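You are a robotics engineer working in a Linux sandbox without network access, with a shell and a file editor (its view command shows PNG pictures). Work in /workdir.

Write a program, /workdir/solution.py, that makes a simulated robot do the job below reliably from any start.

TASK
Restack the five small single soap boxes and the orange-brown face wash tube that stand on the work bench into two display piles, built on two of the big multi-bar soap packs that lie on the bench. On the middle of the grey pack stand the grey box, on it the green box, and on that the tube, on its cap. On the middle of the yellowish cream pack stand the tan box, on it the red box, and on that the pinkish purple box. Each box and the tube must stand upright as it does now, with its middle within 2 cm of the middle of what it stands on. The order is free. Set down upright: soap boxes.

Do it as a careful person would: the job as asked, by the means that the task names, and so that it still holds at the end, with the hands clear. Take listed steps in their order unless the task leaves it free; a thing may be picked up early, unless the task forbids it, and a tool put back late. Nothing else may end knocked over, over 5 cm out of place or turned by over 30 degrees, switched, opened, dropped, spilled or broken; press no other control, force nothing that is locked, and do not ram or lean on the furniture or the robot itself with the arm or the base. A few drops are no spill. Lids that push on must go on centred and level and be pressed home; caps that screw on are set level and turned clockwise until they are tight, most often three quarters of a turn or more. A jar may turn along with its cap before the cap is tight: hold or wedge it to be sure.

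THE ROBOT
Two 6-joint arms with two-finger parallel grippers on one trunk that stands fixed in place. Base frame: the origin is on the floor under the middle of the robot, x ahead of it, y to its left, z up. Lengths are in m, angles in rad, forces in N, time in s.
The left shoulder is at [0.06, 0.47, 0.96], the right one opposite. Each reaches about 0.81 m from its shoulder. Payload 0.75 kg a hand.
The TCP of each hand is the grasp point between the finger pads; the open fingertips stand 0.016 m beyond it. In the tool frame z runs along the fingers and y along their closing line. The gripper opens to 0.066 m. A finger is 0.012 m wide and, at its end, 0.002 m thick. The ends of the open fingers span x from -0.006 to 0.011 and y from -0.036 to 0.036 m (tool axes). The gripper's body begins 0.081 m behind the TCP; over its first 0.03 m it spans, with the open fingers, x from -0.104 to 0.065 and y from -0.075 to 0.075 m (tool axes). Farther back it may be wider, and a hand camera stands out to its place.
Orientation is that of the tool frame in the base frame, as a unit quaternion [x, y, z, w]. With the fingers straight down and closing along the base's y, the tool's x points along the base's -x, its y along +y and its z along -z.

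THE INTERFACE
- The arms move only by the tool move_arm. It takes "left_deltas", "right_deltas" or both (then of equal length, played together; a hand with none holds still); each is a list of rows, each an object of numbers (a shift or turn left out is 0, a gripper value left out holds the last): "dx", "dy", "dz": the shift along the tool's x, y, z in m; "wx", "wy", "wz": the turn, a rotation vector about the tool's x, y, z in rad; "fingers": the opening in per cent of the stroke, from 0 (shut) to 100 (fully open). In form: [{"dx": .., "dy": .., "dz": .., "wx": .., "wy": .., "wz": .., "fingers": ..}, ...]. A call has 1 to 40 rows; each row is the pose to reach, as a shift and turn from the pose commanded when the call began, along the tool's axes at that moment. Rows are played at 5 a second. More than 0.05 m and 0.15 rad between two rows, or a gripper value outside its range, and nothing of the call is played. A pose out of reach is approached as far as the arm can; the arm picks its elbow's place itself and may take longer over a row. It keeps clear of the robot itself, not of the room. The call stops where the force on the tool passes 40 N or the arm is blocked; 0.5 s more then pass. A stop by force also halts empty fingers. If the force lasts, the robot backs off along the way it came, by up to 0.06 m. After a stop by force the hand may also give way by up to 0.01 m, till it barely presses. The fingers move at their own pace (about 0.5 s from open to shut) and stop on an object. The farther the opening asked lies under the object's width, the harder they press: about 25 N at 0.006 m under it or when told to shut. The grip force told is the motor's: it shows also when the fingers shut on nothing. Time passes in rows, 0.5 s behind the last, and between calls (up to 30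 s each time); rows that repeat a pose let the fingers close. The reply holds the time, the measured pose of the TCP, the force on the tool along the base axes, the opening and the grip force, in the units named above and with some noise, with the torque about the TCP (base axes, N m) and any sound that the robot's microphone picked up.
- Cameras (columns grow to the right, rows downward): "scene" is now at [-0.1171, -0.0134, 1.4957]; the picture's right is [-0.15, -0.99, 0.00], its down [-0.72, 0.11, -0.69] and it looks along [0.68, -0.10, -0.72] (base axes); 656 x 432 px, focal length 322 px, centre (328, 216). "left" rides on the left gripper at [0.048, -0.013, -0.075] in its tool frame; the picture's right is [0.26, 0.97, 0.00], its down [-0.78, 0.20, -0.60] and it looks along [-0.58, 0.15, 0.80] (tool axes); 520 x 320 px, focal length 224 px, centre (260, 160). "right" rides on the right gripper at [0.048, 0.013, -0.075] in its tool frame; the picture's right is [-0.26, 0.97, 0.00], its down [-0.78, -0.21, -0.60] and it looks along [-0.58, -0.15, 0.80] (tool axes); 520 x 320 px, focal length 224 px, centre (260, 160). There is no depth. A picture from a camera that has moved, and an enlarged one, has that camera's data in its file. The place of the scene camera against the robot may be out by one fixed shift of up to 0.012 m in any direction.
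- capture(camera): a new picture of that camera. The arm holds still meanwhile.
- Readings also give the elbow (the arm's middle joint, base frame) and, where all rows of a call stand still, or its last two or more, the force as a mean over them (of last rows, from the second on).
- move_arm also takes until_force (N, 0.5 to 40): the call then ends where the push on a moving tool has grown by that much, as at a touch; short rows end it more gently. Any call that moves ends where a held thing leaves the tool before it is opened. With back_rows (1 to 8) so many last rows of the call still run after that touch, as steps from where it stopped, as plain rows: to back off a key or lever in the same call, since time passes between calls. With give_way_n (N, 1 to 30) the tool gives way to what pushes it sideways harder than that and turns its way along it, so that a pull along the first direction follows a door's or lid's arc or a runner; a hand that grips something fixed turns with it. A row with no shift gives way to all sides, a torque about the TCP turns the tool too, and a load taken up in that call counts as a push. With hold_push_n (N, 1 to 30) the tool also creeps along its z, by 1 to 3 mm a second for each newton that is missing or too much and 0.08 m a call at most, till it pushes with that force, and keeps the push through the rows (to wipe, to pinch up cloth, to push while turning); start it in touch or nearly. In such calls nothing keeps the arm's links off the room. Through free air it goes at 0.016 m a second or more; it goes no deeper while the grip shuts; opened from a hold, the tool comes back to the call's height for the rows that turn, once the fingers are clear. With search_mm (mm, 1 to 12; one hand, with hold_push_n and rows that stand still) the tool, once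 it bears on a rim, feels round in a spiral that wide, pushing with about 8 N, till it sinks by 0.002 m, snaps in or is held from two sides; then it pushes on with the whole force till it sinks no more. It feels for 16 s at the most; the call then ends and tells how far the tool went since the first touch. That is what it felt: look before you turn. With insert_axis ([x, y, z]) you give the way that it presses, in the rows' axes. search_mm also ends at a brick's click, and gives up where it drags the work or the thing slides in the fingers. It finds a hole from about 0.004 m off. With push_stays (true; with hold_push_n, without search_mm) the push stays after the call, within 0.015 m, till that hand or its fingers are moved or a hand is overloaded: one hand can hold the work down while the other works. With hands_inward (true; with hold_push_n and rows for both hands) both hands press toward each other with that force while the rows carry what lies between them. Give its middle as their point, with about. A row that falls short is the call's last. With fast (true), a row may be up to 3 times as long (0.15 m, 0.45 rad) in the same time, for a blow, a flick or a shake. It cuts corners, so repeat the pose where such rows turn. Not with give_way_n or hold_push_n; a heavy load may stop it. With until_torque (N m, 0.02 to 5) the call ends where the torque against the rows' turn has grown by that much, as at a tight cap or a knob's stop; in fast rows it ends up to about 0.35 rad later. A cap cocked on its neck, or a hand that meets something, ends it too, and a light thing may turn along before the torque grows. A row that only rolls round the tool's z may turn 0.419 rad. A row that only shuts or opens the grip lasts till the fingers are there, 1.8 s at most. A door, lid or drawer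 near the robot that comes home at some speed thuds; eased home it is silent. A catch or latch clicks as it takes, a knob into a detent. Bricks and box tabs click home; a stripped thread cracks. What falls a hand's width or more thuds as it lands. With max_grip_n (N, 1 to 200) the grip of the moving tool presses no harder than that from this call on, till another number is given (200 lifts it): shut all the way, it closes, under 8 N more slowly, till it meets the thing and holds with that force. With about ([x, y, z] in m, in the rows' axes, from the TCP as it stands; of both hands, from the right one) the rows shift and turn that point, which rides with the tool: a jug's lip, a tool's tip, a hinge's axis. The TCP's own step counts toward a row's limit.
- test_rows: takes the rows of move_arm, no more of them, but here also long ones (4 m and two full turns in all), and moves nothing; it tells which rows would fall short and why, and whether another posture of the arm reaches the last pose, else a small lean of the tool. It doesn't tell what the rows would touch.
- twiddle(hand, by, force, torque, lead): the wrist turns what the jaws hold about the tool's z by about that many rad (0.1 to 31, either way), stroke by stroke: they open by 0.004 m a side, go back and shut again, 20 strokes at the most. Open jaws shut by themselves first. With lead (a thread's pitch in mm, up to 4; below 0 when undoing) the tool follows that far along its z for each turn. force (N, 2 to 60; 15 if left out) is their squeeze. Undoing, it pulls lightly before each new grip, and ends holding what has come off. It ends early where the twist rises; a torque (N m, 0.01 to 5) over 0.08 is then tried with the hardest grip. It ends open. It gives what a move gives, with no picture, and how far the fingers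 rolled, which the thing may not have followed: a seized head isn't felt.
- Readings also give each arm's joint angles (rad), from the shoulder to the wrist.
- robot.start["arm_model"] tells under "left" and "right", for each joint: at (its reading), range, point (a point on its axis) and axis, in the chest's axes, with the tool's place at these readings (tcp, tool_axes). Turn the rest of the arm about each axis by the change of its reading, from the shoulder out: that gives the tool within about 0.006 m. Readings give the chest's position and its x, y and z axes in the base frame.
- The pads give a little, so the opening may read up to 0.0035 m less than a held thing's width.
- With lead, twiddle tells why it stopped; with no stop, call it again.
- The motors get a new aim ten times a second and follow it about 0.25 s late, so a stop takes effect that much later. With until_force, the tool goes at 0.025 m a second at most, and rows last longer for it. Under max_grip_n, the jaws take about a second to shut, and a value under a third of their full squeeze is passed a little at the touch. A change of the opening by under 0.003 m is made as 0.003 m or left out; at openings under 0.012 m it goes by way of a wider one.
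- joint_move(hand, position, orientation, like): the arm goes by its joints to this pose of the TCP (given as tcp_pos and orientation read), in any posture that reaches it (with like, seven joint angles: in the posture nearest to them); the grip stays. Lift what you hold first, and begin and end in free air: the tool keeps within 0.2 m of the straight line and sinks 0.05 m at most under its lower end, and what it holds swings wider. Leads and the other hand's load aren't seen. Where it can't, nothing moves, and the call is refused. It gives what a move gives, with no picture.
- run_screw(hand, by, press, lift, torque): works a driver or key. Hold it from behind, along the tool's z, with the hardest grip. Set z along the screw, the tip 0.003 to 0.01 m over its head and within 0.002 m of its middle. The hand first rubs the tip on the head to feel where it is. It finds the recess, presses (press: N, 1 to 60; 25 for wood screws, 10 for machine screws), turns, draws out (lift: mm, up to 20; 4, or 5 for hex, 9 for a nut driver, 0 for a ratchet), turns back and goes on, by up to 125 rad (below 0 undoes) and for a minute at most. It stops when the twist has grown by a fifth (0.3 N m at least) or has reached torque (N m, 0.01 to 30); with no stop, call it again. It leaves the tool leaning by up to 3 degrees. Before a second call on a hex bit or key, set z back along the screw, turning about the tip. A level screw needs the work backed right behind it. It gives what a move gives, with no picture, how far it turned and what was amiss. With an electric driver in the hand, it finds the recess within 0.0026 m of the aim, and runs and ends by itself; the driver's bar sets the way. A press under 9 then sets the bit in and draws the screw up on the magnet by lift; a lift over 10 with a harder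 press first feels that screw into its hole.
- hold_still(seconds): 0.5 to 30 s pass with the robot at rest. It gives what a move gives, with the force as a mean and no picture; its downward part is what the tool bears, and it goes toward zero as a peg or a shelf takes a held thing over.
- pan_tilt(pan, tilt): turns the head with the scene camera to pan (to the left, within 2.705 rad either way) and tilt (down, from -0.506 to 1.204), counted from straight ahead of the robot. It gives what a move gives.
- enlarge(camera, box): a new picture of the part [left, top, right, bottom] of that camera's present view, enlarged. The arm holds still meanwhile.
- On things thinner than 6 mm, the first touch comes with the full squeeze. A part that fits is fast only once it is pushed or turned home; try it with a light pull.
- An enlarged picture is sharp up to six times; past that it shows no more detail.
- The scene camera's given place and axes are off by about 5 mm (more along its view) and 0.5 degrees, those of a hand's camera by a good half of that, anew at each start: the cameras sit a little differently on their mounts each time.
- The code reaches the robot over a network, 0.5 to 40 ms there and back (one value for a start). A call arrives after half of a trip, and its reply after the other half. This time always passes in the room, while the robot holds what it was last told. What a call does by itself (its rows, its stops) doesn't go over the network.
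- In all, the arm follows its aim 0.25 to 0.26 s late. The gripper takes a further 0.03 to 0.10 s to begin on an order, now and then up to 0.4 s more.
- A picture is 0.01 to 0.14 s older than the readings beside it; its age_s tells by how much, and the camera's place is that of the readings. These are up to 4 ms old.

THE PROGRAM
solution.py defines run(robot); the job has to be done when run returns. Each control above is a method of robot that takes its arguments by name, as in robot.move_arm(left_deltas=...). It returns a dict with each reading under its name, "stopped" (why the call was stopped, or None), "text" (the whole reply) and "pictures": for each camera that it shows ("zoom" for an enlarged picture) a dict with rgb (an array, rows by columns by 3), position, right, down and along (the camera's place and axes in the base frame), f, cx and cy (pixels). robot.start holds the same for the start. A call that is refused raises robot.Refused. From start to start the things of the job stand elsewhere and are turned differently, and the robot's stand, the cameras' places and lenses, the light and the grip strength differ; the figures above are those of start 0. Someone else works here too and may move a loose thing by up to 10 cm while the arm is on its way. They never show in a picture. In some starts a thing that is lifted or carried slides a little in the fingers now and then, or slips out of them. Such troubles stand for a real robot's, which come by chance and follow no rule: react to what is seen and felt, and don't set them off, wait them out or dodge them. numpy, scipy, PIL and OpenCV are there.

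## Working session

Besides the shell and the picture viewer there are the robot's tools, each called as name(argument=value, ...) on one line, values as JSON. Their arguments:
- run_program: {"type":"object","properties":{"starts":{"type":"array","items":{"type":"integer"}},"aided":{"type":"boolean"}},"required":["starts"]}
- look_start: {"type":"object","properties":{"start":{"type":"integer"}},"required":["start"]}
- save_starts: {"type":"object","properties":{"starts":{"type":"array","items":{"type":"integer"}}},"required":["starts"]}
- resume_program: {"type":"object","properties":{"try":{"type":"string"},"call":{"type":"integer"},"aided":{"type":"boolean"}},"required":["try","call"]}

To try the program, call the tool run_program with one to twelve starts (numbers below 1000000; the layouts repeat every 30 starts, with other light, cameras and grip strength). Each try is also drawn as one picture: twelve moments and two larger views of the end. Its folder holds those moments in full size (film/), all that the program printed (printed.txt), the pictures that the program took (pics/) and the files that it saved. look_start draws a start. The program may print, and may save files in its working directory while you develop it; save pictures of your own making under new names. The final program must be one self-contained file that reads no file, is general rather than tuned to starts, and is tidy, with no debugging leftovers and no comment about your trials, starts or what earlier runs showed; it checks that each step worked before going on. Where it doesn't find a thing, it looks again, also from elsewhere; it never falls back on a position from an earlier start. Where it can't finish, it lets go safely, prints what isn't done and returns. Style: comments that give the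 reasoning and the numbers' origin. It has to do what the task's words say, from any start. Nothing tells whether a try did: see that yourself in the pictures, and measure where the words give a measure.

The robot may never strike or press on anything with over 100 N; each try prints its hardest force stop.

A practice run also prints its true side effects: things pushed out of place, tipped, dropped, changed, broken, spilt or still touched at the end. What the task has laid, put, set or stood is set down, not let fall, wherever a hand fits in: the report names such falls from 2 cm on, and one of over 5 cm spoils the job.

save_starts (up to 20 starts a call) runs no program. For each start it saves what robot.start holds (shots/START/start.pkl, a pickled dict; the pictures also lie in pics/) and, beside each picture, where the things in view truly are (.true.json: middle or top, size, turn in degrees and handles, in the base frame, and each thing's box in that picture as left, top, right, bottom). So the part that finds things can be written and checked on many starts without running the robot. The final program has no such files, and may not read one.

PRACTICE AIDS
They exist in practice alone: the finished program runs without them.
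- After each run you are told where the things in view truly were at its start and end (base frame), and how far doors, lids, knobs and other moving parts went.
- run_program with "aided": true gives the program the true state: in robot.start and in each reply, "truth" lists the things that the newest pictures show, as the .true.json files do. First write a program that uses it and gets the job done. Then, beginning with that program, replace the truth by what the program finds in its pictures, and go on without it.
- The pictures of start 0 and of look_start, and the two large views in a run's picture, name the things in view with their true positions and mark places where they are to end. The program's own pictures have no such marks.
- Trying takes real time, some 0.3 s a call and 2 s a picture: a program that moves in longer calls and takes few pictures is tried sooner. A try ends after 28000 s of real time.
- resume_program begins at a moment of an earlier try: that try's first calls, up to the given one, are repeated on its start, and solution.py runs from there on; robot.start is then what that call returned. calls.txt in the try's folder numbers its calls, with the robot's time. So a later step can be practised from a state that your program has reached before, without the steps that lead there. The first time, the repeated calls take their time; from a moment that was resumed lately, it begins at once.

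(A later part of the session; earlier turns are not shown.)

```bash
cd /workdir && cat src/60_handling.py
```

```text
# ---------------------------------------------------------------- taking up and setting down

EMPTY = 0.003       # fingers that shut further hold nothing, not even the tube by its crimp
TAPER = 0.1, -0.3   # measured change of the opening per length that the tube slides, held across x or y
SIGHT = 0.5         # up to this far a hand's camera makes out a box's print, at 2 mm a pixel


def heading_of(hand):
    return np.arctan2(-hand[0, 1], hand[1, 1])


class Hand:
    """One arm at work: it looks, grasps, carries and sets down, and checks each of these."""

    def __init__(self, arm, scene):
        self.arm, self.scene = arm, scene
        self.planner = Planner(arm, scene)
        self.load = self.held = None        # the thing in the fingers, and its pose in the tool frame
        self.gauge = None                   # the opening that goes with that pose
        self.looks = self.seeks = 0         # how often it has looked to true itself up, and to seek
        # Over its own shoulder the hand is out of the head's view of the bench.
        self.home = frame(arm.links.shoulder + [0.2, 0, 0.2], tool_axes(0, 0))

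    def route(self, goal):
        pace = 0.04 if self.load is None else 0.025     # a row lasts 0.2 s
        route = self.planner.route(self.arm.pose, goal, self.load, self.held, pace)
        if route is None:
            raise Trouble(f"the {self.arm.side} hand finds no free way")
        return route

    def route_over(self, stand):
        return self.route(shifted(stand, HOVER * UP) @ np.linalg.inv(self.held))

    def park(self):
        if norm(self.arm.pose[:3, 3] - self.home[:3, 3]) > 0.04:
            self.arm.follow(self.route(self.home), learn=False)     # folded up, it sags less than at work
            self.arm.anchor()

    def edge_away(self):
        """Go 5 cm straight, whichever way leaves the most room."""
        arm, hand = self.arm, self.arm.pose

        def room(way):
            poses = np.array([shifted(hand, far * way) for far in (0.015, 0.03, 0.05)])
            strain, points, radii = arm.body(poses, arm.width)
            gaps = self.planner.gaps(points, radii, self.scene.obstacles())[0]
            return gaps.sum() - max(strain.max() - 1, 0)

        ways = unit(np.array([-hand[:3, 2], UP, UP - hand[:3, 2], self.home[:3, 3] - hand[:3, 3]]))
        arm.straight(shifted(hand, 0.05 * max(ways, key=room)), learn=False)

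    def sight(self, thing, wide=False):
        """Find the thing with the hand's camera, and from that where the hand truly is; False if
        it isn't there. If wide, the other things in the picture help to fix the hand's turn."""
        arm, placed = self.arm, self.scene.placed
        view, hand, spread = arm.view(), arm.pose, arm.spread()
        camera, middle, found = view.pose, hand[:3, 3], []
        things = [thing] + [other for other, _ in placed(thing) if wide
                            and norm(other.position - view.eye) < SIGHT
                            and view.holds(view.project(other.position))]

        def poses_of(step):
            return [nudge(other.pose, step, middle) for other in things]

        for lead in things[:3]:
            view.pose = camera
            reach = min(0.05, 2 * (spread[:3].max() + spread[3:].max() * norm(lead.position - middle)))
            seen = track(view, lead, lead.pose, reach, placed(lead), spread, middle)
            step = difference(lead.pose, seen, middle)
            for reaches in ((0.006, 0.003), (0.0015, 0.001)) * wide:
                pairs = list(zip(things, poses_of(step)))
                sights = [(view, other, [pair for pair in pairs if pair[0] is not other]) for other in things]
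                step = fit(sights, poses_of, spread, step, reaches)
            change = np.linalg.inv(nudge(np.eye(4), step, middle))
            view.pose = change @ camera
            beliefs, areas = np.array([evidence(view, one, one.pose, placed(one)) for one in things]).T
            found.append((np.average(beliefs, weights=areas + 1e-6), beliefs[0], change))
            if found[-1][0] > CERTAIN:
                break
        _, belief, change = max(found, key=lambda result: result[0])
        # A wide search has many more places that fit by chance; a true box then gives about 0.7 or more.
        if belief < (0.6 if wide and thing.is_box else CONFIRMED):
            return False
        # From close by, the tube's smooth side tells little of how far off and how tilted it is.
        noise = doubt(0.001, 0.005) if len(things) > 1 else doubt(0.001, 0.015) * (6 if thing.is_tube else 1)
        arm.locate(difference(hand, change @ hand), noise)
        view.pose = change @ camera
        learn_print(view, thing, thing.pose, placed(thing))
        if wide:
            self.scene.carve(view, view.scale(thing.position))
        return True

    def look_at(self, thing, heading, lean=0.4):
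        self.arm.follow(self.route(self.planner.viewpoint(thing.position, heading, lean, 0.11, thing)))
        self.scene.check_near(thing.position, SIGHT)     # one that was moved would mislead the hand
        if self.sight(thing, wide=True):
            return True
        self.arm.distrust()
        return False

    def true_up(self):
        """Looks at boxes from three sides set the joints' zeros apart, so that the hand's pose
        is known to about 2 mm and half a degree wherever it goes."""
        shoulder = self.arm.links.shoulder
        boxes = [thing for thing, _ in self.scene.placed() if thing.is_box]
        while self.looks < 3:
            if not boxes:
                raise Trouble(f"the {self.arm.side} hand's camera can't make out any box")
            swing, lean, distance = ((0.9, 0.3, 0.4), (0.0, 0.8, 0.6), (-0.9, 0.5, 0.45))[self.looks]
            box = min(boxes, key=lambda box: abs(norm(box.position - shoulder) - distance))
            if self.look_at(box, bearing(box.position - shoulder) + swing * np.sign(shoulder[1]), lean):
                self.looks += 1
            else:
                boxes.remove(box)

    def seek(self, thing):
        """Look for a thing that the head can't see, from higher than the tube and each time from
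        another side. For one that was never seen, the hand goes over its half of the bench."""
        shoulder = self.arm.links.shoulder
        swing, y = np.sign(shoulder[1]) * np.array([(-0.5, 0.1), (0.5, 0.3), (0.0, 0.5)][self.seeks % 3])
        self.seeks += 1
        place = (MID_BENCH[0], y) if thing.last is None else thing.last[:2, 3]
        target = np.r_[place, BENCH_Z + 0.03]
        outlook = self.planner.viewpoint(target, bearing(target - shoulder) + swing, 0.35, 0.22)
        self.arm.follow(self.route(outlook))
        view = self.arm.view()
        self.scene.find_again(thing, view, lambda *_: view)
        thing.alarms = 2        # the head, which could not find it, won't confirm it either

    def check_load(self, must_show=False):
        """See how the load sits in the fingers, and return how far (m) it has slid or swung.
        The hand's camera is too near the tube for that, and the hand may hide it from the head.
        But the tube tapers, so the opening tells its slide even then."""
        arm, thing, hand = self.arm, self.load, self.arm.pose
        if arm.width < EMPTY:
            raise Trouble(f"the {thing.name} has slipped out")
        before = apply(hand @ self.held, thing.shape.corners)

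        def slid(pose):
            return norm(apply(pose, thing.shape.corners) - before).max()

        if thing.is_tube:
            slip = (arm.width - self.gauge) / TAPER[np.abs(self.held[1, :2]).argmax()]
            self.held, self.gauge = self.held @ frame(-max(slip, 0) * UP), arm.width
        thing.pose = hand @ self.held
        looks = [(arm.view(), [])] if thing.is_box else []
        looks.append((self.scene.close_up(thing, thing.pose, 0.035), self.scene.placed(thing)))
        results = track_in_hand(looks, thing, hand, self.held)
        disputed = any(belief < REFUTED and area > 2e-3 for belief, area, _ in results)
        for (view, others), (belief, area, pose) in zip(looks, results):
            needed = CERTAIN if disputed else 0.6 if slid(pose) > 0.008 else CONFIRMED
            firm = thing.is_tube or norm(difference(thing.pose, pose)[3:]) < 0.35
            if firm and belief > needed and area > (1e-3 if others else 6e-4):      # the head is farther off
                thing.pose, self.held = pose, np.linalg.inv(hand) @ pose
                learn_print(view, thing, pose, others)
                return slid(pose)
        if thing.is_box:
            raise Dangling(f"the {thing.name} is no longer firm in the fingers")
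        if must_show:
            raise Trouble(f"no camera shows how the {thing.name} is held")
        return slid(thing.pose)

    def watch_load(self):
        """Find the load with the head's camera, which also shows what it is to stand on."""
        arm, thing, hand = self.arm, self.load, self.arm.pose
        if thing.is_tube:       # check_load has just done so
            return
        guess, others = hand @ self.held, self.scene.placed(thing)
        view = self.scene.close_up(thing, guess)
        pose = track(view, thing, guess, 0.008, others, arm.spread())
        belief, area = evidence(view, thing, pose, others)
        if belief > CONFIRMED and area > 1e-3:
            arm.locate(difference(guess, pose, hand[:3, 3]), doubt(0.0015, 0.012))
        thing.pose = arm.pose @ self.held

    def scoop(self, thing, goal):
        """A box that lies flat leaves the open fingers 1 mm a side. With the hand rolled, one
        finger comes down 6 mm beside it and pushes it a little; then the other swings down over
        its edge. The hand rolls to the side where it has more room."""
        path = [(0.006, 0.036, 0.25), (0.006, 0.017, 0.25), (-0.003, 0.017, 0.25),
                (-0.005, 0.017, 0.0), (-0.005, 0.0, 0.0)]

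        def stops(across):
            tip = goal[:3, 3] + across * STROKE / 2 + 0.016 * goal[:3, 2]
            return np.array([nudge(goal, np.r_[out * across + rise * UP, roll * np.cross(UP, across)], tip)
                             for out, rise, roll in path])

        def room(poses):
            strain, points, radii = self.arm.body(poses[:3], STROKE)
            gaps = self.planner.gaps(points, radii, self.scene.obstacles(thing))
            return np.min(gaps) - 0.02 * strain.max() ** 4

        for stop in max(stops(goal[:3, 1]), stops(-goal[:3, 1]), key=room):
            self.arm.straight(stop, 0.008)
            self.arm.settle(stop)

    def close_in(self, thing, grasp):
        """From BACK before the grasp, bring the fingers around the thing, looking on the way."""
        arm, tight = self.arm, thing.is_box and abs(grasp[2, 1]) > 0.5
        self.scene.check_near(thing.position, NEAR)
        for back in (0.04, 0.04) if tight else (0.04, 0.0, 0.0):
            # Either camera's word will do: the head's only refines less.
            if not self.sight(thing) and self.scene.still_there(thing) <= CONFIRMED:
                raise Trouble(f"neither camera shows the {thing.name} in its place")
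            stop = thing.pose @ grasp @ frame((0, 0, -back))
            if norm(stop[:3, 3] - arm.pose[:3, 3]) > 0.01:
                arm.straight(stop)
            arm.settle(stop, 0.002 + back / 40)
        if tight:
            self.scoop(thing, thing.pose @ grasp)

    def pick(self, thing, grasp, opening):
        """Take the thing up. If it slides toward the fingertips as it is lifted, set it back and
        take hold again."""
        arm = self.arm
        for retries in (2, 1, 0):
            arm.opening, stand = opening, thing.pose
            arm.follow(self.route(stand @ grasp @ frame((0, 0, -BACK))))
            self.close_in(thing, grasp)
            arm.grip(0.0)
            self.load, self.held, self.gauge = thing, np.linalg.inv(arm.pose) @ thing.pose, arm.width
            try:
                self.check_load()
                arm.straight(shifted(arm.pose, (LIFT + 0.004) * UP), 0.007)     # the load makes the arm sag
                if self.check_load() < 0.015 or not retries:
                    return
                self.put(stand)
            except Dangling:
                self.abandon()      # its old place is right below
                raise

    def shove(self, thing, contact, opening, stand):
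        """Move the thing along the bench to the stand, with the fingertips."""
        arm, start, way = self.arm, thing.pose @ contact, stand[:3, 3] - thing.position
        arm.opening = opening
        arm.follow(self.route(start @ frame((0, 0, -BACK))))
        self.scene.check_near(thing.position, NEAR)
        arm.settle(start @ frame((0, 0, -0.025)))
        arm.straight(start, 0.006, learn=False)
        arm.follow([shifted(start, share * way) for share in np.linspace(0, 1, 20)], learn=False)
        thing.pose = stand
        arm.straight(arm.pose @ frame((0, 0, -BACK)))
        self.edge_away()        # the fingers need more room to open again

    def carry(self, stand):
        """Bring the load over the stand. False if it has shifted so far that this needs a new plan."""
        arm, route = self.arm, self.route_over(stand)
        # It is checked once more before it comes over anything, in case it hangs lower by then.
        apart = norm((route @ self.held)[:, :2, 3] - stand[:2, 3])
        far = np.flatnonzero(apart > min(0.11, apart[0] - 0.005))
        if len(far) > 4 and apart[0] > 0.03:
            arm.follow(self.route(route[far[-1]]))
            if self.check_load() > 0.005:
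                return False
            route = self.route(route[-1])
        arm.follow(route)
        return self.check_load(must_show=True) < 0.012

    def put(self, stand):
        """Lower the load from over the stand until it rests there, let go and draw back."""
        arm, thing = self.arm, self.load
        for height in (0.02, 0.007):
            if thing.position[2] - stand[2, 3] > height - 0.005:
                self.watch_load()
                goal = shifted(stand, height * UP) @ np.linalg.inv(self.held)
                arm.straight(goal, 0.006)
                arm.settle(goal)
                self.check_load()
        self.scene.check_near(stand[:3, 3], 0.03, thing)
        self.watch_load()
        goal = stand @ np.linalg.inv(self.held)
        arm.settle(shifted(goal, 0.006 * UP))
        self.touch_down(goal, 0.02)
        thing.pose = stand
        self.let_go()

    def touch_down(self, start, most):
        """Lower the hand from start until the load rests, or by most. The force reading is
        mostly friction; the touch shows as the hand falling behind its aim."""
        for depth in np.arange(0, most, 0.003):
            self.arm.straight(shifted(start, -depth * UP), 0.004, learn=False)
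            if self.arm.pose[2, 3] - start[2, 3] + depth > 0.005:
                return

    def let_go(self):
        arm = self.arm
        arm.grip(min(STROKE, arm.width + 0.022))
        self.load = None
        arm.straight(arm.pose @ frame((0, 0, -BACK)))
        arm.opening = STROKE

    def withdraw(self):
        """Take the hand home, unless it holds something. A load that has slipped out is given
        room as if it stood right below, until it has been found."""
        arm, thing = self.arm, self.load
        if thing is not None:
            if arm.width >= EMPTY:
                return
            below = arm.pose @ self.held
            thing.pose = shifted(below, -min(0.05, below[2, 3] - BENCH_Z - thing.size[2] / 2) * UP)
            thing.lose()
            self.load = None
        for _ in range(3):
            _, points, radii = arm.body(arm.pose[None], arm.width)
            roomy = self.planner.gaps(points, radii, self.scene.obstacles())[0][0] > 0.012
            if roomy and self.planner.route(arm.pose, self.home) is not None:
                break
            self.edge_away()
        arm.opening = STROKE
        self.park()

    def abandon(self):
        """Set the load down on whatever is below it, by touch alone."""
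        self.touch_down(self.arm.pose, self.arm.pose[2, 3] - BENCH_Z - 0.016)
        self.load.pose = self.arm.pose @ self.held
        self.let_go()
```

```bash
cd /workdir && cat src/50_planning.py src/42_motion.py
```

```text
# ---------------------------------------------------------------- planning

BACK = 0.07         # the fingers come and go along themselves over this length
LIFT = 0.03         # things are lifted this far, and checked, before they are carried off
HOVER = 0.055       # and brought in this high: one that slides leaves the fingers within 0.05 m
NEAR = 0.16         # what stands this near a thing may meet the hand that takes it
ROOM = 0.025        # wanted around the robot on its way: it cuts corners and sags


def short_of(wanted, value):
    return np.maximum(wanted - value, 0)


def grasps_of(thing):
    """Tool poses in the thing's frame, with the opening and the cost of each. The fingers close
    near its centre of mass and so deep that it may slide some way, across its y if they can."""
    leans = np.arange(-24, 24) * np.pi / 24
    across_x, across_y, across_z = turn(np.pi / 2 * UP), np.eye(3), turn([np.pi / 2, 0, 0])
    if thing.is_tube:
        # At heights of 0.07 to 0.11 m it is 36 to 23 mm thick. Across its x it fits the fingers
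        # only low down, where it is 50 mm wide, and only if they come from the side. Where it
        # lies rolled over, fingers that stay level keep off the bench.
        kinds = [((0, 0, z), across_y, leans, opening, cost)
                 for z, opening, cost in ((-0.015, STROKE, 0.0), (0.005, STROKE, 0.3), (0.025, 0.06, 1.5))]
        kinds += [((0, y, -0.012), turn(roll * UP) @ across_x, leans[np.abs(np.sin(leans)) > 0.7], STROKE,
                   2.5 + 200 * abs(y) + 2 * abs(roll))
                  for y, roll in grid(span(0.006, 0.006), span(0.25, 0.25))]
    else:
        # Held both high and off its middle, a box that slides swings down by a corner.
        # The narrow opening leaves 9 mm a side, for close neighbours.
        kinds = [((x, 0, z), across_y, leans, opening, cost + 70 * (STROKE - opening))
                 for z, costs in ((0, (3, 0, 3)), (0.012, (14, 2, 14)))
                 for x, cost in zip(span(0.018, 0.018), costs) for opening in (STROKE, 0.055)]
        kinds += [((x, -side * 0.008, 0), across_z, leans[side * np.cos(leans) > 0.5], STROKE, 60 * abs(x))
                  for x in span(0.018, 0.018) for side in (-1, 1)]      # for a box that lies flat
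    grasps = [(frame(place, axes @ tool_axes(half, sign * lean)), opening, cost)
              for place, axes, some, opening, cost in kinds
              for half, sign in ((0, 1), (np.pi, -1)) for lean in some]
    return tuple(map(np.array, zip(*grasps)))


def shoves_of(thing, way):
    """As grasps_of, but to move the thing that way along the bench. The fingertips push it from
    behind, too low to tip it, and if there is room 2 cm apart, so that it doesn't swerve.
    Or they bear down on its top and drag it; they hold there only if they are steep."""
    behind = thing.position + way * ((thing.shape.corners @ (way @ thing.pose[:3, :3])).min() - 0.008)
    top = thing.position + UP * (rest_height(thing, -thing.pose[:3, :3]) - 0.014)
    kinds = [(np.r_[behind[:2], BENCH_Z + 0.018], swing, lean, opening, cost)
             for opening, cost in ((0.02, 0), (0.004, 2))
             for swing, lean in grid(span(0.9, 0.3), (0.5, 0.7, 0.9))]
    kinds += [(top, swing, lean, 0.02, 6 + 10 * lean) for swing, lean in grid(span(3, 0.5), (0.25, 0.55))]
    shoves = [(np.linalg.inv(thing.pose) @ frame(tips, tool_axes(bearing(way) + swing + half, sign * lean))
               @ frame((0, 0, -0.016)), opening, cost)
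              for tips, swing, lean, opening, cost in kinds for half, sign in ((0, 1), (np.pi, -1))]
    return tuple(map(np.array, zip(*shoves)))


class Planner:
    """Finds grasps, places and ways for one arm among what the scene holds."""

    def __init__(self, arm, scene):
        self.arm, self.scene = arm, scene

    def gaps(self, points, radii, others):
        """Least distance from each set of balls to the bench, the walls and the others,
        and to the clutter, whose height is only known to be no more than is mapped."""
        right, left = self.scene.walls      # the wall stands right at the bench's right end
        _, y, z = np.moveaxis(points, -1, 0)
        solid = np.min([z - BENCH_Z + 0.005, left + 0.1 - y, y - right], axis=0)
        for other, where in others:
            near = norm(points - where[:3, 3]) < 0.2
            solid[near] = np.minimum(solid[near], distance_to(other, where, points[near]))
        clutter = self.scene.look_up(self.scene.clutter, points)
        return (solid - radii).min(-1), (clutter - radii).min(-1)

    def hidden(self, points, radii, spots, eye):
        """For each set of balls, the share of its spots that they hide from eye."""
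        rays = unit(eye - spots)
        along = np.einsum("nsk,nbk->nsb", rays, points) - (rays * spots).sum(-1)[..., None]
        beside = ((points[:, None] - spots[:, :, None]) ** 2).sum(-1) - along ** 2
        return ((beside < radii ** 2) & (along > 0)).any(-1).mean(-1)

    def costs(self, thing, stands, grasps, others, watched=False):
        """How awkward it is to take up or set down the thing, for each stand (rows) and grasp
        (columns); infinite where it can't be done. If watched, the head has to see the thing."""
        local, openings = grasps[:2]
        costs = np.full((len(stands), len(local)), np.inf)
        # The fingers close level and point downward, if need be with the hand's camera above them.
        x, y, z = np.moveaxis(np.einsum("sk,gkj->sgj", stands[:, 2, :3], local[:, :3, :3]), -1, 0)
        pairs = np.argwhere((np.abs(y) < 0.35) & (z < -0.05) & (x < 0.72))
        for first in range(0, len(pairs), 1000):
            rows, columns = pairs[first:first + 1000].T
            costs[rows, columns] = self.awkwardness(thing, stands[rows], stands[rows] @ local[columns],
                                                    openings[columns], others, watched)
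        return costs

    def awkwardness(self, thing, stands, hands, openings, others, watched):
        """The cost of each of these tool poses at the thing on its stand, and of the ways to and
        from it. An easy one costs under 1, and one with 1 cm of room about 4. With 4 mm, twice
        the error of the hand's pose, it is ruled out."""
        strain, gap, clutter = np.zeros(len(hands)), np.ones(len(hands)), np.ones(len(hands))
        for rise, back in ((HOVER if watched else LIFT, 0), (0, BACK), (0, BACK / 2), (0, 0)):
            alive = np.flatnonzero((strain <= 1.2) & (gap > 0.004))
            poses = frame(rise * UP) @ hands[alive] @ frame((0, 0, -back))
            more, points, radii = self.arm.body(poses, openings[alive])
            gaps = self.gaps(points, radii, others)
            strain[alive], gap[alive] = np.maximum(strain[alive], more), np.minimum(gap[alive], gaps[0])
            clutter[alive] = np.minimum(clutter[alive], gaps[1])
        # The gripper's body has to clear the thing itself.
        local = apply(np.linalg.inv(stands[alive]), points[:, FINGER_BALLS:])
        own_gap = (distance_to(thing, np.eye(4), local) - radii[FINGER_BALLS:]).min(-1)
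        gap[alive] = np.minimum(gap[alive], own_gap)
        cost = 3 * strain ** 2 + 3 * strain ** 8 + 0.5 * (1 + hands[:, 2, 2])
        cost += (short_of(0.022, gap) / 0.007) ** 2 + (short_of(0.018, clutter) / 0.007) ** 2
        # The hand's camera should look at a slant: from straight above it sees one face only.
        cost += 6 * short_of(hands[:, 2, 0], -0.25) + 20 * short_of(hands[:, 2, 0], 0.3)
        if watched:
            eye, spots = self.scene.plain.eye, apply(stands[alive], thing.spots[::len(thing.spots) // 12])
            cost[alive] += 6 * self.hidden(points, radii, spots, eye) ** 2
            if thing.is_tube:   # its swing in the fingers shows best along their closing line
                cost += 3 * np.cross(hands[:, :3, 1], unit(hands[:, :3, 3] - eye))[:, 2] ** 2
        return np.where((strain <= 1.2) & (gap > 0.004), cost, np.inf)

    def viewpoint(self, target, heading, lean, distance, thing=None):
        """A roomy pose, with about that heading, lean and distance, that has the target (where
        the thing stands) in plain view."""
        choices = grid(span(3.0, 0.3), [0.1, 0.35, 0.6, 0.85], distance + np.arange(4) * 0.03)
        poses = np.array([frame(target, tool_axes(heading + swing, slant)) @ frame((0.035, 0, -back))
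                          for swing, slant, back in choices])
        strain, points, radii = self.arm.body(poses, STROKE)
        gap, clutter = self.gaps(points, radii, self.scene.obstacles())
        sight = np.linspace(target, apply(poses, np.array([[0.048, 0, -0.075]]))[:, 0], 12, axis=1)
        free = self.gaps(sight, 0.0, self.scene.placed(thing))[0]
        cost = (np.abs(choices[:, 0]) + np.abs(choices[:, 1] - lean) + 8 * choices[:, 2] + strain ** 2
                + 100 * (short_of(0.05, gap) + short_of(0.03, clutter) + short_of(0.025, free)))
        cost[(strain > 0.8) | (gap < 0.03)] = np.inf
        if not np.isfinite(cost.min()):
            raise Trouble(f"the {self.arm.side} hand has no place to look from")
        return poses[cost.argmin()]

    def station(self, pose):
        """A pose as the wrist's place and the tool's heading, roll and pitch. Blending these keeps
        the wrist within reach and a held thing upright."""
        wrist = pose[:3, 3] - self.arm.links.hand * pose[:3, 2]
        heading, roll, pitch = Rotation.from_matrix(pose[:3, :3]).as_euler("ZXY")
        swing = bearing(wrist - self.arm.links.shoulder)
        heading = swing + (heading - swing + np.pi) % (2 * np.pi) - np.pi   # as the wrist can turn to it
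        return np.r_[wrist, heading, roll, pitch % (2 * np.pi)]

    def poses_along(self, stations, pace):
        """Poses through the stations, at most pace metres apart, starting and ending gently."""
        steps = np.diff(stations, axis=0)
        lengths = np.r_[0, np.cumsum(norm(steps[:, :3]) + 0.2 * norm(steps[:, 3:]) + 1e-9)]
        count = int(lengths[-1] / pace) + 5
        speeds = np.minimum(np.minimum(np.arange(count) + 1, count - np.arange(count)), 5)
        marks = np.cumsum(speeds) / speeds.sum() * lengths[-1]
        blend = np.array([np.interp(marks, lengths, column) for column in stations.T]).T
        poses = np.tile(np.eye(4), (count, 1, 1))
        poses[:, :3, :3] = Rotation.from_euler("ZXY", blend[:, 3:]).as_matrix()
        poses[:, :3, 3] = blend[:, :3] + self.arm.links.hand * poses[:, :3, 2]
        return poses

    def detours(self, ends):
        """Lists of stations from one end to the other, the shortest first: up, drawn in
        toward the shoulder and across, turning on the way, before it or after it."""
        shoulder, ways = self.arm.links.shoulder, [ends]
        rises = -0.06, -0.03, 0, 0.02, 0.04, 0.07, 0.1, 0.14, 0.18, 0.24    # the piles get 0.36 m tall
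        for rise, radius in grid(rises, (0.6, 0.48, 0.38, 0.28)):
            up = ends.copy()
            up[:, 2] = np.maximum(ends[:, 2], ends[:, 2].max() + rise)
            out = up[:, :2] - shoulder[:2]
            length = norm(out)[:, None]
            most = np.sqrt(np.maximum((STRETCH - 0.02) ** 2 - (up[:, 2:3] - shoulder[2]) ** 2, 0.04))
            up[:, :2] = shoulder[:2] + unit(out) * np.minimum(length, most)
            near = up.copy()
            near[:, :2] = shoulder[:2] + unit(out) * np.minimum(np.minimum(length, most), radius)
            for middle in ([], [np.r_[near[0, :3], near[1, 3:]]], [np.r_[near[1, :3], near[0, 3:]]]):
                ways.append(np.array([ends[0], up[0], near[0], *middle, near[1], up[1], ends[1]]))
                ways.append(np.array([ends[0], near[0], *middle, near[1], ends[1]]))
        return sorted(ways, key=lambda way: norm(np.diff(way, axis=0) * [1, 1, 1, 0.2, 0.2, 0.2]).sum())

    def route(self, start, goal, load=None, held=None, pace=0.035):
        """Poses from start to goal with room all along, or None. A load rides at held in the hand."""
        others, best = self.scene.obstacles(load), (-np.inf, None)
        for way in self.detours(np.array([self.station(start), self.station(goal)])):
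            poses = np.r_[start[None], self.poses_along(way, 0.02)]
            strain, points, radii = self.arm.body(poses, STROKE if load is None else self.arm.width)
            if strain.max() > max(1.0, strain[0], strain[-1]) + 0.05:
                continue
            rooms = np.array(self.gaps(points, radii, others))
            gap = rooms[0]
            if load is not None:    # it is given room to slide as well
                corners = load.shape.corners[::4 if load.is_tube else 1]
                spots = apply(poses @ held, np.r_[load.spots[::3], corners])
                hanging, slid = (self.gaps(spots - depth * UP, 0.0, others) for depth in (0, HOVER - ROOM))
                gap, rooms = np.minimum(gap, hanging[0]), np.min([rooms, hanging, slid], axis=0)
            # Near its ends a way can't have more room than they have.
            gone = np.r_[0, np.cumsum(norm(np.diff(poses[:, :3, 3], axis=0)))]
            wanted = np.minimum(rooms[:, :1] + 0.15 * gone, rooms[:, -1:] + 0.15 * (gone[-1] - gone))
            spare = (rooms - np.minimum(ROOM, wanted)).min(1)
            score = min(spare[0], 0) + 0.5 * min(spare[1] + 0.005, 0)
            if gap.min() > min(0.004, gap[0], gap[-1]) - 0.001 and score > best[0]:
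                best = score, way
            if best[0] > -0.002:
                break
        return None if best[1] is None else self.poses_along(best[1], pace)
# A joint stays put while its aim lies within PLAY of its angle plus SAG. Both were measured
# by jogging the arms (rad; swing, lift, bend, roll, pitch, spin) and are refined on the way.
SAG = np.array([0.0, -0.017, -0.007, 0.0, 0.0, 0.0])
PLAY = np.array([0.002, 0.017, 0.009, 0.003, 0.004, 0.004])
SAG_RANGE = np.array([0.012, 0.03, 0.025, 0.025, 0.025, 0.025])     # how far posture and load change it
# The hand is not where it is read because each joint's zero is off (rad), the head's camera
# is shifted against the robot, and the hand's camera against the hand (m). This is by how much.
ERRORS = np.r_[0.025, 0.012, 0.012, 0.06, 0.04, 0.06, 0.01, 0.01, 0.003, 0.003, 0.003, 0.003]
DRIFT = np.r_[[0.001] * 3, [0.002] * 3, [0.0007] * 3, [0.0] * 3]    # from look to look: the links flex
STROKE = 0.066      # of the fingers
ROW_KEYS = "dx", "dy", "dz", "wx", "wy", "wz"
# From shoulder to wrist the straight arm measures 0.606 m. Beyond this, the joints' friction
# alone reads as nearly the 40 N at which a move is stopped.
STRETCH = 0.585


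def hand_balls():
    """Balls (x, y, z, radius; tool axes) that cover the gripper, the fingers as when shut."""
    fingers = [(x, side * thick / 2, z, max(thick / 2, 0.004))
               for z, wide, thick in ((0.012, 0.007, 0.004), (0.0, 0.010, 0.007), (-0.012, 0.013, 0.011),
                                      (-0.025, 0.016, 0.014), (-0.04, 0.022, 0.02), (-0.06, 0.025, 0.025))
               for x in (0.002 - wide + thick / 2, 0.002 + wide - thick / 2) for side in (-1, 1)]
    rail = [(x, y, -0.096, 0.018) for x in (-0.014, 0.014) for y in span(0.06, 0.03)]
    camera = [(0.052, y, -0.08, 0.019) for y in (-0.01, 0.01)]
    mount = [(-0.077, 0, -0.11, 0.035)]
    wrist = [(0, 0, -0.13, 0.04), (0, 0, -0.165, 0.045), (0, 0, -0.2, 0.055)]
    return np.array(fingers + rail + camera + mount + wrist), len(fingers)


BALLS, FINGER_BALLS = hand_balls()


class Arm:
    """Moves one arm along true poses, in spite of its friction and its crooked readings."""

    def __init__(self, robot, side):
        self.robot, self.side = robot, side
        self.links = Links(robot.start["arm_model"][side], np.array(robot.start["chest position"]))
        self.errors, self.covariance = np.zeros(12), np.diag(ERRORS ** 2)
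        self.sag, self.play, self.way = SAG.copy(), PLAY.copy(), np.zeros(6)
        self.opening = STROKE
        self.aim = None         # the pose last commanded, while it is known
        self.take(robot.start)

    def take(self, reply):
        self.read = frame(reply[self.side + "_tcp_pos"],
                          Rotation.from_quat(reply[self.side + "_orientation"]).as_matrix())
        self.angles = self.links.solve(self.read)[0]
        self.width, self.joints = reply[self.side + "_grip_width"], list(reply[self.side + "_joint angles"])

    def pose_with(self, errors):
        return shifted(self.links.forward(self.angles + errors[:6]), errors[6:9])

    @property
    def pose(self):
        return self.pose_with(self.errors)

    def slopes(self):
        """How the hand's pose, as its camera tells it, changes with each of the errors."""
        poses = [self.pose_with(errors) @ frame(errors[9:]) for errors in self.errors + 1e-5 * np.eye(13, 12)]
        return np.array([difference(poses[-1], pose) for pose in poses[:-1]]).T / 1e-5

    def spread(self):
        """How far off the hand's pose may still be."""
        slopes = self.slopes()
        return np.sqrt(np.diag(slopes @ self.covariance @ slopes.T)) + doubt(0.002, 0.008)

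    def locate(self, step, noise):
        """A camera shows the hand that step away from where it was thought to be (Kalman filter)."""
        slopes, covariance = self.slopes(), self.covariance + np.diag(DRIFT ** 2)
        gain = covariance @ slopes.T @ np.linalg.inv(slopes @ covariance @ slopes.T + np.diag(noise ** 2))
        self.errors = self.errors + gain @ step
        self.covariance = covariance - gain @ slopes @ covariance

    def distrust(self):
        """A camera does not show what it should: the errors may not be as they were thought."""
        self.covariance = 0.7 * self.covariance + 0.3 * np.diag(ERRORS ** 2)

    def solve(self, poses):
        """The joints' readings, the elbow and the wrist when the hand is truly at these poses."""
        shift = self.errors[6:9]
        angles, elbow, wrist = self.links.solve(frame(-shift) @ poses)
        return angles - self.errors[:6], elbow + shift, wrist + shift

    def body(self, poses, openings):
        """For a stack of tool poses: the strain on the reach (0 at ease, over 1 beyond it),
        and the middles and radii of balls that cover hand and forearm."""
        angles, elbow, wrist = self.solve(poses)
        reach = wrist - self.links.shoulder - self.errors[6:9]
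        spare = np.minimum(angles - self.links.low, self.links.high - angles).min(-1)
        # With the wrist straight (pitch 0), rolled over or above the shoulder, joints would whirl about.
        strain = np.maximum(0, 1 + np.max([(norm(reach) - STRETCH) / 0.04,
                                           (0.06 - spare) / 0.15, (0.25 - angles[:, 4]) / 0.3,
                                           (np.abs(angles[:, 3]) - 2.5) / 0.4,
                                           (0.14 - np.hypot(reach[:, 0], reach[:, 1])) / 0.05], axis=0))
        local = np.tile(BALLS[:, :3], (len(poses), 1, 1))
        local[:, :FINGER_BALLS, 1] += np.sign(BALLS[:FINGER_BALLS, 1]) * np.reshape(openings, (-1, 1)) / 2
        forearm = wrist[:, None] + np.arange(1, 7)[:, None] / 6 * (elbow - wrist)[:, None]
        radii = np.r_[BALLS[:, 3], 0.055, [0.045] * 5]
        return strain, np.concatenate([apply(poses, local), forearm], 1), radii

    def mask_in(self, view):
        """Mark what the arm hides from the head. Its thick parts are grey where the light falls
        on them, so they are marked whatever their colour."""
        _, (points,), radii = self.body(self.pose[None], self.width)
        upper_arm = np.linspace(points[-1], self.links.shoulder, 8)
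        view.mask_robot(view.discs(points, radii + 0.04) | view.discs(upper_arm, [0.08] * 8),
                        view.discs(points[FINGER_BALLS:], radii[FINGER_BALLS:]))

    def view(self):
        """A picture from the hand's camera, which sees freely between the fingertips and past them."""
        picture = self.robot.capture(camera=self.side)["pictures"][self.side]
        view = View(picture, self.pose @ frame(self.errors[9:]) @ np.linalg.inv(self.read))
        fingers = np.zeros(view.size[::-1], np.uint8)
        wedge = np.array([(x, y, z) for x, z in ((0.016, 0.018), (-0.012, 0.018), (-0.045, -0.07))
                          for y in (self.width / 2 - 0.003, 0.2)])      # a finger, with 3 to 5 mm to spare
        for side in (-1, 1):
            cv2.fillConvexPoly(fingers, view.hull(apply(self.pose, wedge * [1, side, 1])), 1)
        view.mask_robot(fingers)
        return view

    def anchor(self):
        """Rows count from the commanded pose, which no reading tells: command one outright.
        Where that is refused, the pose that would hold the arm as it stands is a close guess."""
        self.aim, self.way = self.links.forward(self.within_range(self.angles + self.sag)), np.zeros(6)
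        orientation = Rotation.from_matrix(self.aim[:3, :3]).as_quat().tolist()
        with suppress(self.robot.Refused):
            self.take(self.robot.joint_move(hand=self.side, position=self.aim[:3, 3].tolist(),
                                            orientation=orientation, like=self.joints))

    def within_range(self, angles):
        return np.clip(angles, self.links.low + 0.02, self.links.high - 0.02)

    def play_rows(self, aims):
        """Command these poses, a row each; steps over a row's 0.05 m and 0.15 rad are divided."""
        poses = [self.aim]
        for aim in aims:
            last, step = poses[-1], difference(poses[-1], aim)
            parts = int(max(norm(step[:3]) / 0.048, norm(step[3:]) / 0.13)) + 1
            poses += [nudge(last, step * (part + 1) / parts) for part in range(parts)]
        for first in range(1, len(poses), 40):
            some = poses[first:first + 40]
            rows = [dict(zip(ROW_KEYS, difference(np.eye(4), local).tolist()),
                         fingers=float(100 * self.opening / STROKE))
                    for local in np.linalg.inv(self.aim) @ some]
            reply = self.robot.move_arm(**{self.side + "_deltas": rows})
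            self.take(reply)
            self.aim = some[-1]
            # Friction and a load leave the outstretched hand up to 0.05 m and 0.1 rad behind its aim.
            behind = difference(self.read, self.aim)
            astray = norm(behind[:3]) > 0.07 or norm(behind[3:]) > 0.17
            if reply["stopped"] or astray or "out of reach" in reply["text"]:
                self.anchor()       # the robot has changed the aim
            if reply["stopped"] or astray:
                raise Trouble(f"the {self.side} arm fell short ({reply['stopped'] or 'it does not follow'})")

    def follow(self, poses, learn=True):
        """Pass through the poses, a row each. Each joint's aim leads by its play, on the side
        that it is moving to. In free air, what is left over teaches sag and play."""
        there, aim = self.angles, self.links.solve(self.aim)[0]
        way, aims = np.zeros(6), []
        for angles in self.solve(np.array(poses))[0]:
            moves = np.abs(angles - there) > 0.0015
            way = np.where(moves, np.sign(angles - there), way)
            there = np.where(moves, angles, there)
            aim = np.where(moves, there + self.sag + way * self.play, aim)
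            aims.append(self.links.forward(self.within_range(aim)))
        self.play_rows(aims + aims[-1:])
        if learn:
            # After a reversal, half of the miss is put down to the play, which was crossed twice.
            change = (way * self.way < 0) * way * (there - self.angles) / 4
            self.play = np.clip(self.play + change, 0.4 * PLAY, 1.7 * PLAY)
            sag = np.where(way != 0, aim - self.angles - way * self.play, self.sag)
            self.sag = np.clip(sag, SAG - SAG_RANGE, SAG + SAG_RANGE)
        self.way = np.where(way != 0, way, self.way) * learn

    def straight(self, goal, pace=0.012, learn=True):
        """Go straight to goal, by pace metres a row."""
        start, step = self.pose, difference(self.pose, goal)
        rows = int(max(norm(step[:3]), 0.25 * norm(step[3:])) / pace) + 1
        self.follow([nudge(start, step * (row + 1) / rows) for row in range(rows)], learn)

    def settle(self, goal, within=0.002):
        """Correct until the hand is within that many metres, and ten times as many rad, of goal."""
        for _ in range(4):
            miss = difference(self.pose, goal)
            if max(norm(miss[:3]), norm(miss[3:]) / 10) < within:
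                return
            self.straight(goal, 0.008)
        if norm(self.pose[:3, 3] - goal[:3, 3]) > 0.006:
            raise Trouble(f"the {self.side} hand is held back")

    def grip(self, opening):
        self.opening = opening
        self.play_rows([self.aim] * 2)
```

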